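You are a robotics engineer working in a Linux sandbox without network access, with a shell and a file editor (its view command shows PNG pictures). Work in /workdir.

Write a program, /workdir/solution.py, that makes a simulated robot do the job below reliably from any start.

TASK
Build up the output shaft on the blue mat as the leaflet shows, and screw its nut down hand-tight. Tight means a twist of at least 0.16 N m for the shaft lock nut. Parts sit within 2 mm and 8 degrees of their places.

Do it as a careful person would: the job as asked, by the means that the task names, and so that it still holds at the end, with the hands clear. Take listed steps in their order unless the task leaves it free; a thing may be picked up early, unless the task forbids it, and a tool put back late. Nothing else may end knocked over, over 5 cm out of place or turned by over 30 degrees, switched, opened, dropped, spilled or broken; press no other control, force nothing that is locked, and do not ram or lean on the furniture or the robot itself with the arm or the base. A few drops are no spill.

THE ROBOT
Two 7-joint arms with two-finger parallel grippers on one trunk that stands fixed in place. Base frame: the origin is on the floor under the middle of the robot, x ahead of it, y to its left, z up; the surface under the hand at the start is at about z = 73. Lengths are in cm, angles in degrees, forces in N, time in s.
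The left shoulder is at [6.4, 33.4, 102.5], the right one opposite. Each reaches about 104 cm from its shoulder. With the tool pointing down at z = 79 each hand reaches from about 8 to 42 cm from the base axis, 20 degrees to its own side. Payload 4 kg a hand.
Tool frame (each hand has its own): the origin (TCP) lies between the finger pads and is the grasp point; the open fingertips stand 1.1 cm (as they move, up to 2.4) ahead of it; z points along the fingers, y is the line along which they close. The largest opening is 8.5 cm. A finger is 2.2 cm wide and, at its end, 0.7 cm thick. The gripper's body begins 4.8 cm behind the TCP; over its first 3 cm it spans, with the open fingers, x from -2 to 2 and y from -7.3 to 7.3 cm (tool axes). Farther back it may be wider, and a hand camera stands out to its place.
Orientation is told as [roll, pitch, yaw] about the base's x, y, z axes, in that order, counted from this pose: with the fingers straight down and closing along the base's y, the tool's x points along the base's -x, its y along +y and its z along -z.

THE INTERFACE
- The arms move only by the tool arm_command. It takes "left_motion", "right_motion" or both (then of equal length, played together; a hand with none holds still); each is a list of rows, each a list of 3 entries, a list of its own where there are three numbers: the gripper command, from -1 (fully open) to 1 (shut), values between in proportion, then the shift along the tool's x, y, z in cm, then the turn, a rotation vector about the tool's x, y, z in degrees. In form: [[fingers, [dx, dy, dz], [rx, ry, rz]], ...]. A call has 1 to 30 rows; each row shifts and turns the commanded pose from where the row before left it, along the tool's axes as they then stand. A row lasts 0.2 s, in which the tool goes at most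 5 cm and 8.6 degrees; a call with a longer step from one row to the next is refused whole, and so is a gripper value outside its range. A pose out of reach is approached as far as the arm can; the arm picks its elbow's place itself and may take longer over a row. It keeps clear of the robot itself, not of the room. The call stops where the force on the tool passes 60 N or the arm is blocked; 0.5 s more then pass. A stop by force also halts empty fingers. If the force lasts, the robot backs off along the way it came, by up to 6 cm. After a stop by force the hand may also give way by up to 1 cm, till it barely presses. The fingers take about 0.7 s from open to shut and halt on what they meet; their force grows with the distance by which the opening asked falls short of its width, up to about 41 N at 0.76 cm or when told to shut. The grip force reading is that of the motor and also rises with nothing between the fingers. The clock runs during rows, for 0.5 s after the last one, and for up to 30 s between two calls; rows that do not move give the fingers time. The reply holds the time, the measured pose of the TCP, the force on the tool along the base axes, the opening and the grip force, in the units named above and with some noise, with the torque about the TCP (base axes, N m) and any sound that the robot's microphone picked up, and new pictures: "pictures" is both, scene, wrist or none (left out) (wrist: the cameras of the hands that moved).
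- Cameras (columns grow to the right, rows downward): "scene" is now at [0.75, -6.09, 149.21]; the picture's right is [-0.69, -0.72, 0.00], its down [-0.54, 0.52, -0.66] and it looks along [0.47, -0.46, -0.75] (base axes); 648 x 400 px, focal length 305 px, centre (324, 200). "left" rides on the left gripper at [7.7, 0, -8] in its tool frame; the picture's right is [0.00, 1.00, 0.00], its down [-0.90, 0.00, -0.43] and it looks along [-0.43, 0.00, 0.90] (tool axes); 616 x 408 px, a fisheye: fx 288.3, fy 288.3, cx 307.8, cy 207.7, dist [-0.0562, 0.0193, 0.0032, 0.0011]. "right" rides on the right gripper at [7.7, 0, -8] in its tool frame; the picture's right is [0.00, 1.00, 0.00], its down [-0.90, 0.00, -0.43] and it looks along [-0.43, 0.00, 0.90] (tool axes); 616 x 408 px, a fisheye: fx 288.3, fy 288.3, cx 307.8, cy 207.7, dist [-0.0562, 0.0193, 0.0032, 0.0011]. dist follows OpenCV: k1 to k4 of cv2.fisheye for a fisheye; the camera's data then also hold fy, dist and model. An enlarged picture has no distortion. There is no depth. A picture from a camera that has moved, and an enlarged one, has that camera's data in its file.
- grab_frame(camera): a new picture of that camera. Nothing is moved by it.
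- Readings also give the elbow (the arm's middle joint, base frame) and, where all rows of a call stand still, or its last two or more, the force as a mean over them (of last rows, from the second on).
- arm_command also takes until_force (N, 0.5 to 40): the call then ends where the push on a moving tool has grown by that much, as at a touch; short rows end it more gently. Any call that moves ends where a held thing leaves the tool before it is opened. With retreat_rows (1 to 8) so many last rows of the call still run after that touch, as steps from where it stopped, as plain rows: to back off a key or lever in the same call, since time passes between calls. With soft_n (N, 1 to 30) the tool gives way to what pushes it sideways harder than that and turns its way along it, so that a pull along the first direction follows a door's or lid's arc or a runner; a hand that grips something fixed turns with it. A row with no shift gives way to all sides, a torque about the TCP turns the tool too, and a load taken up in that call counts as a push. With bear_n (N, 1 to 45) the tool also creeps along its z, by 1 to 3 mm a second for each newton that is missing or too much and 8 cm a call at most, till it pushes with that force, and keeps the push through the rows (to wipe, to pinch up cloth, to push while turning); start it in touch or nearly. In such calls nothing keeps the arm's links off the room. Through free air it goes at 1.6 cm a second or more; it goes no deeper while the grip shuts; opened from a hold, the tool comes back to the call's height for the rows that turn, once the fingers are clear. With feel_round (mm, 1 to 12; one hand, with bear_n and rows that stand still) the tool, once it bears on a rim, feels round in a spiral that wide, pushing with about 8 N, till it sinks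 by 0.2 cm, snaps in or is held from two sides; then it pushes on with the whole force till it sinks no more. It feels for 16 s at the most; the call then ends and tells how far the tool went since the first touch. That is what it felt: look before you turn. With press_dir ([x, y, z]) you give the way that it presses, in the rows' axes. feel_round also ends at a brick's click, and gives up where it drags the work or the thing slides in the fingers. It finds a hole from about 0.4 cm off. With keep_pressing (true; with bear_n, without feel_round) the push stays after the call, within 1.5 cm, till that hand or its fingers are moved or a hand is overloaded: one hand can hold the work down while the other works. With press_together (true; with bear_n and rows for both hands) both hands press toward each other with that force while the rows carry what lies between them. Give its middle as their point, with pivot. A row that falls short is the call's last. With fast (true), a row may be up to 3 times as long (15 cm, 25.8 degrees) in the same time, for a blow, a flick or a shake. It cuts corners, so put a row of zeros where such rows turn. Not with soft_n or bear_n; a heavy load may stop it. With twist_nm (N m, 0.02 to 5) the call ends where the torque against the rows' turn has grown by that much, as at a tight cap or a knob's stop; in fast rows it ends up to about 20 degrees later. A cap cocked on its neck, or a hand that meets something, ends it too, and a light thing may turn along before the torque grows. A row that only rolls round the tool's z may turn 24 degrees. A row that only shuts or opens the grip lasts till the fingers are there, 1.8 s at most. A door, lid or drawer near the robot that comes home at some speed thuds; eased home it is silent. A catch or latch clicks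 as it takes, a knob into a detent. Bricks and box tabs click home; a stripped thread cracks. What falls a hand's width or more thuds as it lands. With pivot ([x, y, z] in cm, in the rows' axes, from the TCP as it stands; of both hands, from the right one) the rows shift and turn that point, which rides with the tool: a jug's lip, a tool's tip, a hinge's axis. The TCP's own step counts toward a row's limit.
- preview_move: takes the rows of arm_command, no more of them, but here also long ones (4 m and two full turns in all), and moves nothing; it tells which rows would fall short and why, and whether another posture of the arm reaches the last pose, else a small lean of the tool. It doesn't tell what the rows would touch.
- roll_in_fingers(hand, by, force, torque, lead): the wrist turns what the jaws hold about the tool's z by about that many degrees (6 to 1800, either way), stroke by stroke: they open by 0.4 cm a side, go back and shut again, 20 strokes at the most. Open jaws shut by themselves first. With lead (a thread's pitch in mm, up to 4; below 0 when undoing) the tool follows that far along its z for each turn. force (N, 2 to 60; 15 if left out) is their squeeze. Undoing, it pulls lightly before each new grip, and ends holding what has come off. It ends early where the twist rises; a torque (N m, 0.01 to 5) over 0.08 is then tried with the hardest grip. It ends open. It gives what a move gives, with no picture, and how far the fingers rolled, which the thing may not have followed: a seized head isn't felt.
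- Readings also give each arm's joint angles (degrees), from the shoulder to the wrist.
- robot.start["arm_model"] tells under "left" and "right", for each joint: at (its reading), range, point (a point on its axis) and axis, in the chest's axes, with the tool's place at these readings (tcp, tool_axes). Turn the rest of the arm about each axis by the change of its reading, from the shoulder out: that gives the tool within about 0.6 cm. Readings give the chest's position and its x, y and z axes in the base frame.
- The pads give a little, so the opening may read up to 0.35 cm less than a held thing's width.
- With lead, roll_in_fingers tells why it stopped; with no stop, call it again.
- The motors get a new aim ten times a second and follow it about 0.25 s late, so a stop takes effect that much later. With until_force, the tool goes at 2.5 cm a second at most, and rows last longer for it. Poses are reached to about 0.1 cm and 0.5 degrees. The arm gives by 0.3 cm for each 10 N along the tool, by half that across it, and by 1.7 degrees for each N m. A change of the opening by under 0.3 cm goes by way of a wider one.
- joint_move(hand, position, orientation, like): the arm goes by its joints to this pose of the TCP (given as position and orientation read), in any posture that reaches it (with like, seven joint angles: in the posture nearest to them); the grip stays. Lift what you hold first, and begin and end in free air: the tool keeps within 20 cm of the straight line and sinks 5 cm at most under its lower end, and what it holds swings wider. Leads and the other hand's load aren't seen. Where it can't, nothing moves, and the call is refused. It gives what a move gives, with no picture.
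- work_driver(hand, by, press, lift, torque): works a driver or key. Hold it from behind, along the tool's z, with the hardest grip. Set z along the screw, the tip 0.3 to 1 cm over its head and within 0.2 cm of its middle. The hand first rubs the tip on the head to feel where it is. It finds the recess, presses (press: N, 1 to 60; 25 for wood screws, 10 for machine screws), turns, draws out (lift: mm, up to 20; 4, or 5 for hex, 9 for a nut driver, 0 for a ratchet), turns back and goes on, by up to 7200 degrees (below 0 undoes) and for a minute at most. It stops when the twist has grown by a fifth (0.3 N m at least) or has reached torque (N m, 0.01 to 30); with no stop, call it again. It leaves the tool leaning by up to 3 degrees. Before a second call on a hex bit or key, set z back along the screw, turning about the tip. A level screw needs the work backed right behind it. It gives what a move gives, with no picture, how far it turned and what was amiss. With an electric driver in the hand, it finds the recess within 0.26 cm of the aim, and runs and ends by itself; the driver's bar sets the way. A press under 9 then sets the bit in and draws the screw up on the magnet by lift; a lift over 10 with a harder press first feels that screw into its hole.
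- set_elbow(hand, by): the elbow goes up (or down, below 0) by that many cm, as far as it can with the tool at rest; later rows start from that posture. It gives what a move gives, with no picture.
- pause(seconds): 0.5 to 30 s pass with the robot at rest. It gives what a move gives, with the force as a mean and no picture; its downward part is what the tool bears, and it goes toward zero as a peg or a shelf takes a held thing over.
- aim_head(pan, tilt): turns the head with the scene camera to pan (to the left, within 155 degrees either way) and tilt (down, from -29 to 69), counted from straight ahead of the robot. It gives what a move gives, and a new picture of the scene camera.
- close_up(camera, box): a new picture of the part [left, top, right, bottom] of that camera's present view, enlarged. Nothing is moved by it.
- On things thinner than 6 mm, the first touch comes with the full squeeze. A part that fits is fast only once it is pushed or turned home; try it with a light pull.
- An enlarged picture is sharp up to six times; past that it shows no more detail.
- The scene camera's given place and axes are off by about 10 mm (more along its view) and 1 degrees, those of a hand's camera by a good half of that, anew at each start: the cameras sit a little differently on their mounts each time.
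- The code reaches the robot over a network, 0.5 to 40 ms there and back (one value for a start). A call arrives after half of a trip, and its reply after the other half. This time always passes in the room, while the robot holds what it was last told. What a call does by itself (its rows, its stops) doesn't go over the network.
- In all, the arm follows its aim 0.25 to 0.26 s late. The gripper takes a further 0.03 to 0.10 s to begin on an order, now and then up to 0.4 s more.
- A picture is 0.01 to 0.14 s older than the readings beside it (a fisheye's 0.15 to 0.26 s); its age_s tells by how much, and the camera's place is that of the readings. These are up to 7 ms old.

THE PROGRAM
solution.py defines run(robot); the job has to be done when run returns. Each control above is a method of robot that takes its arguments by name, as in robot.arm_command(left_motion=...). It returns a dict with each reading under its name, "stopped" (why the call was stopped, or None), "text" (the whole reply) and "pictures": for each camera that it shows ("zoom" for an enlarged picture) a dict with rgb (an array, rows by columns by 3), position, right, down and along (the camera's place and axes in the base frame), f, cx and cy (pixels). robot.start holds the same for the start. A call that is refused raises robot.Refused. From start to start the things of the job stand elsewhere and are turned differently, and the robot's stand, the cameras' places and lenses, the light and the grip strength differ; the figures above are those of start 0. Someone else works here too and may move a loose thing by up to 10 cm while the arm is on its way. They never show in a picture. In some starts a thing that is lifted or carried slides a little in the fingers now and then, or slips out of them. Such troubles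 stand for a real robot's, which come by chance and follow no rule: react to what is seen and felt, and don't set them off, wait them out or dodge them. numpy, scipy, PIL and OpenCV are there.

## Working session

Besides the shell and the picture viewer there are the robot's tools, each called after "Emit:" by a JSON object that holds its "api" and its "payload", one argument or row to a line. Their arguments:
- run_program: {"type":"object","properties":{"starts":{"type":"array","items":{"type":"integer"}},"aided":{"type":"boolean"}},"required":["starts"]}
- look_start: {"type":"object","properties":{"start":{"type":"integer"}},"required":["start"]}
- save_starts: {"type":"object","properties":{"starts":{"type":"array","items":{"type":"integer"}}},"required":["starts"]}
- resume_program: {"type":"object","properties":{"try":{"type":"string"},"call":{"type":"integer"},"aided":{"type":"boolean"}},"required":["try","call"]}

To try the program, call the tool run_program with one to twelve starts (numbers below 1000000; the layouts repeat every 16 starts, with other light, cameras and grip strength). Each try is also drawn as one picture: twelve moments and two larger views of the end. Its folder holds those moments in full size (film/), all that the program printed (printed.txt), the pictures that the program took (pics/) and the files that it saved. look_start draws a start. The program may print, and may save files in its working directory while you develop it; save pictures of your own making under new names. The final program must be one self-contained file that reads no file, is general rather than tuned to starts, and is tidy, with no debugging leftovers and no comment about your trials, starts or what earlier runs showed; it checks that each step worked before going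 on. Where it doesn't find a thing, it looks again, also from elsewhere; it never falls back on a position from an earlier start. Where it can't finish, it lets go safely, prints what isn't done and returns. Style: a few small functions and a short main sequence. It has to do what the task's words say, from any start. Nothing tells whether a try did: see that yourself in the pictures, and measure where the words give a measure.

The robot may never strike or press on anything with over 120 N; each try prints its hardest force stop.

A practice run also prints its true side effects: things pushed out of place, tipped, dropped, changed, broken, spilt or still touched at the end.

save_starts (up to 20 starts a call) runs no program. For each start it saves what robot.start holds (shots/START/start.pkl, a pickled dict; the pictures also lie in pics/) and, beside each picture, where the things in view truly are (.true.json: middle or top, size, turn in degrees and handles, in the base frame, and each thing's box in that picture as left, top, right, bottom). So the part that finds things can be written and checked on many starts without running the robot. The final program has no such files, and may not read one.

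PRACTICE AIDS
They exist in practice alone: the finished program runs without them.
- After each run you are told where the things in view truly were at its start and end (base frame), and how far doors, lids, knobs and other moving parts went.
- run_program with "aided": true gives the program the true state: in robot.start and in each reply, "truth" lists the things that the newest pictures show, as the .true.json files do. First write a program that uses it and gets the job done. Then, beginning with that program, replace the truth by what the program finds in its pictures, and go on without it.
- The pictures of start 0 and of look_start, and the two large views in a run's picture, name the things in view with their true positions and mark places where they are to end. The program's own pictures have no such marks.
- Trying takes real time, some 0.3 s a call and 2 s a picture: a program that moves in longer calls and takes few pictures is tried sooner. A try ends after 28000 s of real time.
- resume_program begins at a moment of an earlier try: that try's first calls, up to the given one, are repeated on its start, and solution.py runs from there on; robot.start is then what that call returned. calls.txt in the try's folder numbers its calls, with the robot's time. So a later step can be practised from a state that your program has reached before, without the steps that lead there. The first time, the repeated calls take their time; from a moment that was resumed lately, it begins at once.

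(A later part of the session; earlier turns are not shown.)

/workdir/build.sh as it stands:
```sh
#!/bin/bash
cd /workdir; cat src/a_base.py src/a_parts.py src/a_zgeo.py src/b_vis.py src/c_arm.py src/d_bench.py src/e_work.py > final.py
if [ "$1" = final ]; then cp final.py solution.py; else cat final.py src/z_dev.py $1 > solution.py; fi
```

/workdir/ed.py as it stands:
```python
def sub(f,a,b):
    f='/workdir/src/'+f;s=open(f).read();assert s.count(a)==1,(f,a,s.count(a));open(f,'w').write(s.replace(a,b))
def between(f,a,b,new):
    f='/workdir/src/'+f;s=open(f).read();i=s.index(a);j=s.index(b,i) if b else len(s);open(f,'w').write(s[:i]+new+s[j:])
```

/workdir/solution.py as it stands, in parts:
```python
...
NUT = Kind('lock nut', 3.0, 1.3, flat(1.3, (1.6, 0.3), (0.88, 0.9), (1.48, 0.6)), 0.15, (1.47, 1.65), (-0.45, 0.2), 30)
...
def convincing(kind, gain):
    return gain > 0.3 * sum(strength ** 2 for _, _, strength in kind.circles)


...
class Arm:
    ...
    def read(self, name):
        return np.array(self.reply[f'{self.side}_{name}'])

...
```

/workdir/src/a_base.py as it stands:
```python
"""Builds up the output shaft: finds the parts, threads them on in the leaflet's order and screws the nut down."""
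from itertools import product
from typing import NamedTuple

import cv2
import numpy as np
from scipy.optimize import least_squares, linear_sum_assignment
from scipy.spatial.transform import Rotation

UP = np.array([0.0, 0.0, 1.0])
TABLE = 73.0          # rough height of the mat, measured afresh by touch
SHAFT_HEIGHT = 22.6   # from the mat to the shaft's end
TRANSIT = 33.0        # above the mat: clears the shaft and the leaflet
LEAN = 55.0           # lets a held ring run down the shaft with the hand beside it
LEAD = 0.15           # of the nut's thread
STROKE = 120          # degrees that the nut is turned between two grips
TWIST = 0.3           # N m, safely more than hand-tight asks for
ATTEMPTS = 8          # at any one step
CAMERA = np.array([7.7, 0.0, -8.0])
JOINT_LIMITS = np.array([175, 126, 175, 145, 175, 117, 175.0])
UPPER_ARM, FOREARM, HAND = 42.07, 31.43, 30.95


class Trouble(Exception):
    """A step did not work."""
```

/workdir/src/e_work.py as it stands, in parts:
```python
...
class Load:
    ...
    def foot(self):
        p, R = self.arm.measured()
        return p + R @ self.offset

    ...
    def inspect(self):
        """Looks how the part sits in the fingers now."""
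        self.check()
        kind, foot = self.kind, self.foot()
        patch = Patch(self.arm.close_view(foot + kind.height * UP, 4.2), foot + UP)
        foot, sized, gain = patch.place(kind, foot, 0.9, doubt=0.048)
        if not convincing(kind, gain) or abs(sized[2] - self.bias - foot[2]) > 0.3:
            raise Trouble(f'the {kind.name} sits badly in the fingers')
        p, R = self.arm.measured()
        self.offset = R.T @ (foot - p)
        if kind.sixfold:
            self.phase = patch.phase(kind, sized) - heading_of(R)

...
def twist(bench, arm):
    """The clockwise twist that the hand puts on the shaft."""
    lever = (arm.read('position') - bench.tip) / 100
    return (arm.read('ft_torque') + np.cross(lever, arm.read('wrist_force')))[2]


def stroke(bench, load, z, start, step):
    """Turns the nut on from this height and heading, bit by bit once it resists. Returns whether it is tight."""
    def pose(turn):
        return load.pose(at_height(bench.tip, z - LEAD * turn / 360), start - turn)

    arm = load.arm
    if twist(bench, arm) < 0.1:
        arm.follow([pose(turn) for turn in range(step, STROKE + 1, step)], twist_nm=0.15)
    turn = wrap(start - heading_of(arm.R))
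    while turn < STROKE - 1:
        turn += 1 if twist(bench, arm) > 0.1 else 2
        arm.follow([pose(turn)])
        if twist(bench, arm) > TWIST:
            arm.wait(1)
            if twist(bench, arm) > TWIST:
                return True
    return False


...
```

```bash
cd /workdir && python3 - <<'E'
from ed import *
sub('e_work.py',"        if not convincing(kind, gain) or abs(sized[2] - self.bias - foot[2]) > 0.3:\n","        leeway = 0.8 if kind is NUT else max(0.3, 1.3 / kind.width)\n        if not convincing(kind, gain) or abs(sized[2] - self.bias - foot[2]) > leeway:\n")
sub('e_work.py',"turn += 1 if twist(bench, arm) > 0.1 else 2","turn += 0.5 if twist(bench, arm) > 0.1 else 2")
sub('a_base.py',"TWIST = 0.3 ","TWIST = 0.35")
E
grep -n "TWIST" src/a_base.py; ./build.sh; python3 -c "import ast;ast.parse(open('solution.py').read())"; grep -n "STROKE\|twist" runs/028_start3/printed.txt | tail -40 | cut -c1-260
```

```text
17:TWIST = 0.35          # N m, safely more than hand-tight asks for
101:   #96 997.9 arm_cr {'twist_nm': 0.15} p [47.52, -49.82, 97.93] F [-4.0, 2.3, 0.6] T [-0.05, 0.04, 0.0] gap 2.99 q [2, 16, 7, 109, 35, 50, -93]  
102:  STROKE False z 22.14 twist 0.03 foot [ 0.01  0.14 22.1 ]
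107:   #101 1009.7 arm_cr {'twist_nm': 0.15} p [47.54, -49.9, 97.92] F [2.9, 1.7, 2.1] T [0.01, 0.07, 0.06] gap 2.98 q [6, 16, 11, 109, 34, 49, -92]  
108:  STROKE False z 22.09 twist 0.04 foot [ 0.05  0.04 22.09]
113:   #106 1021.4 arm_cr {'twist_nm': 0.15} p [47.52, -49.82, 97.81] F [-1.4, 3.8, 2.3] T [0.03, 0.1, 0.0] gap 3.02 q [8, 16, 14, 109, 33, 49, -91]  
114:  STROKE False z 22.04 twist 0.00 foot [ 0.02  0.13 21.98]
119:   #111 1033.5 arm_cr {'twist_nm': 0.15} p [47.52, -49.82, 97.75] F [0.8, 2.4, 1.9] T [-0.02, 0.08, -0.02] gap 2.99 q [11, 17, 18, 110, 32, 48, -90]  
120:  STROKE False z 21.99 twist -0.03 foot [ 0.02  0.13 21.92]
125:   #116 1045.2 arm_cr {'twist_nm': 0.15} p [47.57, -49.93, 97.73] F [0.4, 2.4, 0.8] T [0.08, 0.08, -0.01] gap 2.98 q [14, 17, 22, 110, 30, 47, -88]  
126:  STROKE False z 21.94 twist -0.02 foot [ 0.07  0.02 21.9 ]
131:   #121 1057.0 arm_cr {'twist_nm': 0.15} p [47.53, -49.83, 97.68] F [0.1, 3.3, 1.8] T [0.06, 0.05, -0.02] gap 3.0 q [16, 17, 24, 110, 29, 47, -87]  
132:  STROKE False z 21.89 twist -0.03 foot [ 0.03  0.12 21.85]
137:   #126 1069.3 arm_cr {'twist_nm': 0.15} p [47.54, -49.86, 97.63] F [-0.6, 4.0, 1.2] T [0.05, 0.04, -0.02] gap 2.99 q [18, 17, 27, 110, 28, 46, -86]  
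138:  STROKE False z 21.84 twist -0.02 foot [ 0.04  0.09 21.8 ]
143:   #131 1080.9 arm_cr {'twist_nm': 0.15} p [47.52, -49.82, 97.61] F [-1.0, 2.2, 3.7] T [0.03, 0.1, -0.04] gap 2.99 q [20, 18, 29, 110, 27, 46, -85]  
144:  STROKE False z 21.79 twist -0.04 foot [ 0.02  0.13 21.78]
149:   #136 1092.8 arm_cr {'twist_nm': 0.15} p [47.55, -49.91, 97.49] F [0.6, 2.7, 0.8] T [0.11, 0.01, -0.01] gap 3.02 q [22, 18, 32, 110, 26, 45, -84]  
150:  STROKE False z 21.74 twist -0.02 foot [ 0.05  0.03 21.66]
155:   #141 1104.5 arm_cr {'twist_nm': 0.15} p [47.53, -49.85, 97.45] F [-2.6, 3.6, 0.8] T [0.06, 0.12, -0.01] gap 3.02 q [22, 18, 32, 110, 26, 45, -84]  
156:  STROKE False z 21.69 twist 0.00 foot [ 0.03  0.1  21.62]
161:   #146 1116.5 arm_cr {'twist_nm': 0.15} p [47.51, -49.83, 97.47] F [-0.7, 3.7, 0.1] T [0.03, 0.09, -0.01] gap 3.02 q [22, 18, 33, 110, 26, 45, -84]  
162:  STROKE False z 21.64 twist -0.01 foot [ 0.02  0.13 21.64]
167:   #151 1128.4 arm_cr {'twist_nm': 0.15} p [47.56, -49.9, 97.37] F [1.1, 1.7, 2.9] T [0.02, 0.02, 0.0] gap 2.99 q [23, 18, 34, 110, 25, 45, -84]  
168:  STROKE False z 21.59 twist -0.01 foot [ 0.06  0.04 21.54]
173:   #156 1140.2 arm_cr {'twist_nm': 0.15} p [47.55, -49.87, 97.33] F [-0.6, 5.2, 0.0] T [0.06, 0.08, 0.03] gap 2.99 q [23, 18, 34, 110, 25, 45, -83]  
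174:  STROKE False z 21.54 twist 0.03 foot [ 0.04  0.08 21.5 ]
179:   #161 1152.9 arm_cr {'twist_nm': 0.15} p [47.57, -49.92, 97.22] F [0.6, 2.3, -0.6] T [0.04, 0.0, 0.01] gap 3.01 q [24, 19, 34, 110, 24, 44, -83]  
180:  STROKE False z 21.49 twist 0.00 foot [ 0.06  0.03 21.39]
185:   #166 1164.9 arm_cr {'twist_nm': 0.15} p [47.54, -49.85, 97.19] F [-1.0, 3.0, 2.9] T [0.0, 0.13, 0.04] gap 2.98 q [24, 19, 35, 111, 24, 44, -83]  
186:  STROKE False z 21.44 twist 0.04 foot [ 0.05  0.1  21.36]
191:   #171 1179.3 arm_cr {'twist_nm': 0.15} p [47.06, -50.37, 97.21] F [0.8, 4.3, 0.1] T [0.0, 0.01, 0.0] gap 3.01 q [-44, 8, -18, 122, -9, 21, 19]  
192:   #172 1185.9 arm_cr {'twist_nm': 0.15} p [47.55, -49.9, 97.2] F [-0.1, 3.9, 0.2] T [-0.03, 0.15, 0.0] gap 3.01 q [3, 17, 8, 110, 35, 48, -93]  
193:  STROKE False z 21.39 twist -0.00 foot [ 0.05  0.06 21.37]
198:   #177 1200.0 arm_cr {'twist_nm': 0.15} p [47.0, -50.38, 97.16] F [-2.9, 2.7, 0.0] T [-0.07, -0.05, 0.03] gap 2.98 q [-61, 10, -38, 122, 3, 20, 8]  
199:   #178 1206.5 arm_cr {'twist_nm': 0.15} p [47.53, -49.84, 97.14] F [-3.5, 4.4, 0.3] T [0.07, -0.08, 0.04] gap 2.98 q [-10, 17, -8, 109, 41, 52, -98]  
200:  STROKE False z 21.34 twist 0.06 foot [ 0.03  0.13 21.31]
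205:   #183 1220.6 arm_cr {'twist_nm': 0.15} p [47.0, -50.37, 97.13] F [-3.2, 3.5, 1.2] T [-0.02, -0.03, 0.05] gap 2.97 q [-71, 13, -51, 122, 14, 21, -3]  
206:   #184 1226.5 arm_cr {'twist_nm': 0.15} p [47.36, -49.9, 97.11] F [0.8, 1.4, 0.4] T [0.01, 0.02, -0.15] gap 2.97 q [-23, 14, -21, 115, 46, 44, -89] stopped in row 24 (right hand): the torque grew by the amount asked; the commanded pose is now the measured
219:  STROKE False z 21.29 twist 0.29 foot [ 0.03  0.13 21.27]
227:  STROKE True z 21.24 twist 0.65 foot [-0.02  0.02 21.22]
```

Emit:
{"api": "run_program", "payload": {
  "starts": [2,6],
  "aided": true
}}

```text
start 2: the program ran to its end; ended at 1393 s after 809 calls; force stops 0; side effects: none; picture: runs/029_start2/film.png
truly, at the start (base frame, cm): shaft bearing cone middle [58.6, -39.8, 73.8], turned -161.0 degrees; bronze thrust ring middle [25.8, -74.0, 73.4], turned -146.0 degrees; needle cage middle [60.5, -19.1, 74.1], turned 40.0 degrees; red-marked gear middle [39.7, -41.2, 74.1], turned 168.0 degrees; brass synchro ring middle [22.5, -57.9, 73.4], turned 10.0 degrees; dark synchro hub middle [52.0, -25.1, 73.8], turned 163.0 degrees; grooved shift sleeve middle [37.3, -57.9, 73.8], turned 118.0 degrees; needle cage middle [36.4, -72.7, 74.1], turned -171.0 degrees; brass synchro ring middle [70.6, -34.7, 73.4], turned -148.0 degrees; blue-marked gear middle [31.1, -50.0, 74.1], turned 14.0 degrees; wide black distance ring middle [66.5, -43.1, 73.4], turned 39.0 degrees; green-marked gear middle [30.2, -64.6, 73.7], turned -25.0 degrees; bright distance collar middle [33.3, -81.2, 73.5], turned 158.0 degrees; yellow-marked gear middle [46.4, -30.1, 73.7], turned -44.0 degrees; white-marked gear middle [62.7,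 -30.5, 73.7], turned 39.0 degrees; shaft bearing cone middle [44.9, -64.4, 73.8], turned 119.0 degrees
truly, at the end (base frame, cm): shaft bearing cone middle [47.8, -50.6, 77.8], turned 174.0 degrees; bronze thrust ring middle [47.7, -50.6, 79.1], turned -101.0 degrees; needle cage middle [47.7, -50.5, 80.6], turned 7.0 degrees; red-marked gear middle [47.7, -50.6, 80.6], turned -177.0 degrees; brass synchro ring middle [47.7, -50.5, 83.7], turned -1.0 degrees; dark synchro hub middle [47.7, -50.6, 82.5], turned 165.0 degrees; grooved shift sleeve middle [47.7, -50.6, 82.5], turned 118.0 degrees; needle cage middle [47.7, -50.5, 84.4], turned -152.0 degrees; brass synchro ring middle [47.8, -50.6, 81.3], turned 152.0 degrees; blue-marked gear middle [47.7, -50.5, 84.4], turned -6.0 degrees; wide black distance ring middle [47.7, -50.5, 85.9], turned 49.0 degrees; green-marked gear middle [47.7, -50.6, 87.0], turned -13.0 degrees; bright distance collar middle [47.7, -50.5, 88.3], turned 143.0 degrees; yellow-marked gear middle [47.7, -50.5, 89.5], turned -74.0 degrees; white-marked gear middle [47.7, -50.6, 90.9], turned -135.0 degrees; shaft bearing cone middle [47.8, -50.5, 92.5], turned 144.0 degrees
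, 61]  
   #804 1384.3 arm_cr {'twist_nm': 0.15} p [47.01, -50.69, 97.25] F [0.6, 0.5, -0.1] T [0.0, 0.01, -0.14] gap 2.97 q [-71, 15, -39, 116, -21, 31, 60] stopped in row 2 (right hand): the torque grew by the amount asked; the commanded pose is now the measured one 
   #805 1385.0 arm_cr  p [47.0, -50.69, 97.25] F [0.8, 0.3, -0.9] T [-0.03, 0.0, 0.66] gap 2.97 q [-70, 15, -39, 117, -21, 31, 60]  
  STROKE True z 21.39 twist 0.61 foot [ 0.04  0.02 21.37]
   #807 1387.7 arm_cr  p [46.92, -50.72, 97.23] F [-0.1, 0.0, -1.5] T [0.0, 0.01, 0.02] gap 4.5 q [-70, 15, -39, 117, -21, 30, 59]  
   #808 1388.6 arm_cr  p [46.81, -50.61, 105.97] F [0.1, -0.2, 0.5] T [0.02, 0.04, -0.02] gap 4.5 q [-72, 6, -38, 107, -22, 48, 56]  
   #809 1392.7 jointr  p [39.97, -55.02, 115.01] F [0.4, 0.5, 1.0] T [-0.01, 0.03, 0.0] gap 4.5 q [-33, 12, 0, 73, 0, 94, 3]  
The shaft is built up and its nut is tight.

start 6: the program ran to its end; ended at 1165 s after 675 calls; force stops 0; side effects: none; picture: runs/029_start6/film.png
truly, at the start (base frame, cm): shaft bearing cone middle [67.7, 19.2, 73.8], turned -141.0 degrees; bronze thrust ring middle [70.7, -33.3, 73.4], turned -78.0 degrees; needle cage middle [54.9, 28.5, 74.1], turned 60.0 degrees; red-marked gear middle [68.4, 10.6, 74.1], turned -164.0 degrees; brass synchro ring middle [61.8, -25.8, 73.4], turned 45.0 degrees; dark synchro hub middle [58.5, 21.6, 73.8], turned -142.0 degrees; grooved shift sleeve middle [66.5, -13.3, 73.8], turned 151.0 degrees; needle cage middle [78.1, -25.6, 74.1], turned -101.0 degrees; brass synchro ring middle [73.6, 26.9, 73.4], turned -102.0 degrees; blue-marked gear middle [56.2, -11.9, 74.1], turned 28.0 degrees; wide black distance ring middle [74.9, 20.3, 73.4], turned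 94.0 degrees; green-marked gear middle [69.9, -24.7, 73.7], turned 16.0 degrees; bright distance collar middle [79.2, -35.0, 73.5], turned 164.0 degrees; yellow-marked gear middle [59.2, 9.0, 73.7], turned 32.0 degrees; white-marked gear middle [66.3, 27.6, 73.7], turned 52.0 degrees; shaft bearing cone middle [76.4, -16.2, 73.8], turned 148.0 degrees
truly, at the end (base frame, cm): shaft bearing cone middle [69.5, -2.0, 92.5], turned 180.0 degrees; needle cage middle [69.5, -2.0, 84.4], turned 38.0 degrees; red-marked gear middle [69.5, -2.1, 80.6], turned -178.0 degrees; brass synchro ring middle [69.5, -2.1, 81.3], turned 76.0 degrees; dark synchro hub middle [69.5, -2.0, 82.5], turned 150.0 degrees; grooved shift sleeve middle [69.6, -2.1, 82.5], turned 156.0 degrees; brass synchro ring middle [69.5, -1.9, 83.7], turned -126.0 degrees; blue-marked gear middle [69.5, -2.0, 84.4], turned 48.0 degrees; wide black distance ring middle [69.5, -2.0, 85.9], turned -39.0 degrees; green-marked gear middle [69.5, -2.0, 87.0], turned 30.0 degrees; bright distance collar middle [69.5, -2.0, 88.3], turned 168.0 degrees; yellow-marked gear middle [69.5, -2.0, 89.5], turned 31.0 degrees; white-marked gear middle [69.5, -2.0, 90.9], turned 31.0 degrees; shaft bearing cone middle [69.5, -2.0, 77.8], turned 168.0 degrees; bronze thrust ring middle [69.5, -2.0, 93.7], turned 33.0 degrees; shaft lock nut middle [69.5, -2.0, 94.9], turned 25.0 degrees
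, 67, -64]  
   #669 1155.4 arm_cl  p [68.82, -2.3, 96.96] F [0.5, -0.8, -0.1] T [0.01, -0.03, 0.25] gap 3.05 q [49, 52, 23, 48, 8, 67, -63]  
   #670 1156.1 arm_cl  p [68.81, -2.3, 96.96] F [-0.5, -0.6, -0.2] T [0.03, -0.01, 0.25] gap 3.05 q [49, 52, 23, 48, 8, 66, -62]  
   #671 1156.9 arm_cl  p [68.82, -2.3, 96.96] F [-1.4, -0.3, -0.5] T [-0.03, -0.04, 0.5] gap 3.05 q [49, 52, 23, 48, 8, 66, -62]  
  STROKE True z 21.25 twist 0.46 foot [-0.03  0.03 21.22]
   #673 1159.6 arm_cl  p [68.91, -2.28, 96.96] F [0.8, 0.8, 0.0] T [0.02, -0.01, -0.03] gap 4.55 q [49, 52, 23, 49, 8, 66, -61]  
   #674 1160.5 arm_cl  p [68.98, -2.08, 105.92] F [-0.3, 0.4, -0.9] T [-0.03, -0.01, 0.02] gap 4.55 q [46, 50, 22, 34, 8, 80, -57]  
   #675 1164.7 jointl  p [39.98, 54.99, 115.0] F [1.0, 0.7, 0.7] T [-0.02, -0.02, -0.03] gap 4.55 q [-32, 12, 2, 74, 0, 94, 3]  
The shaft is built up and its nut is tight.
```

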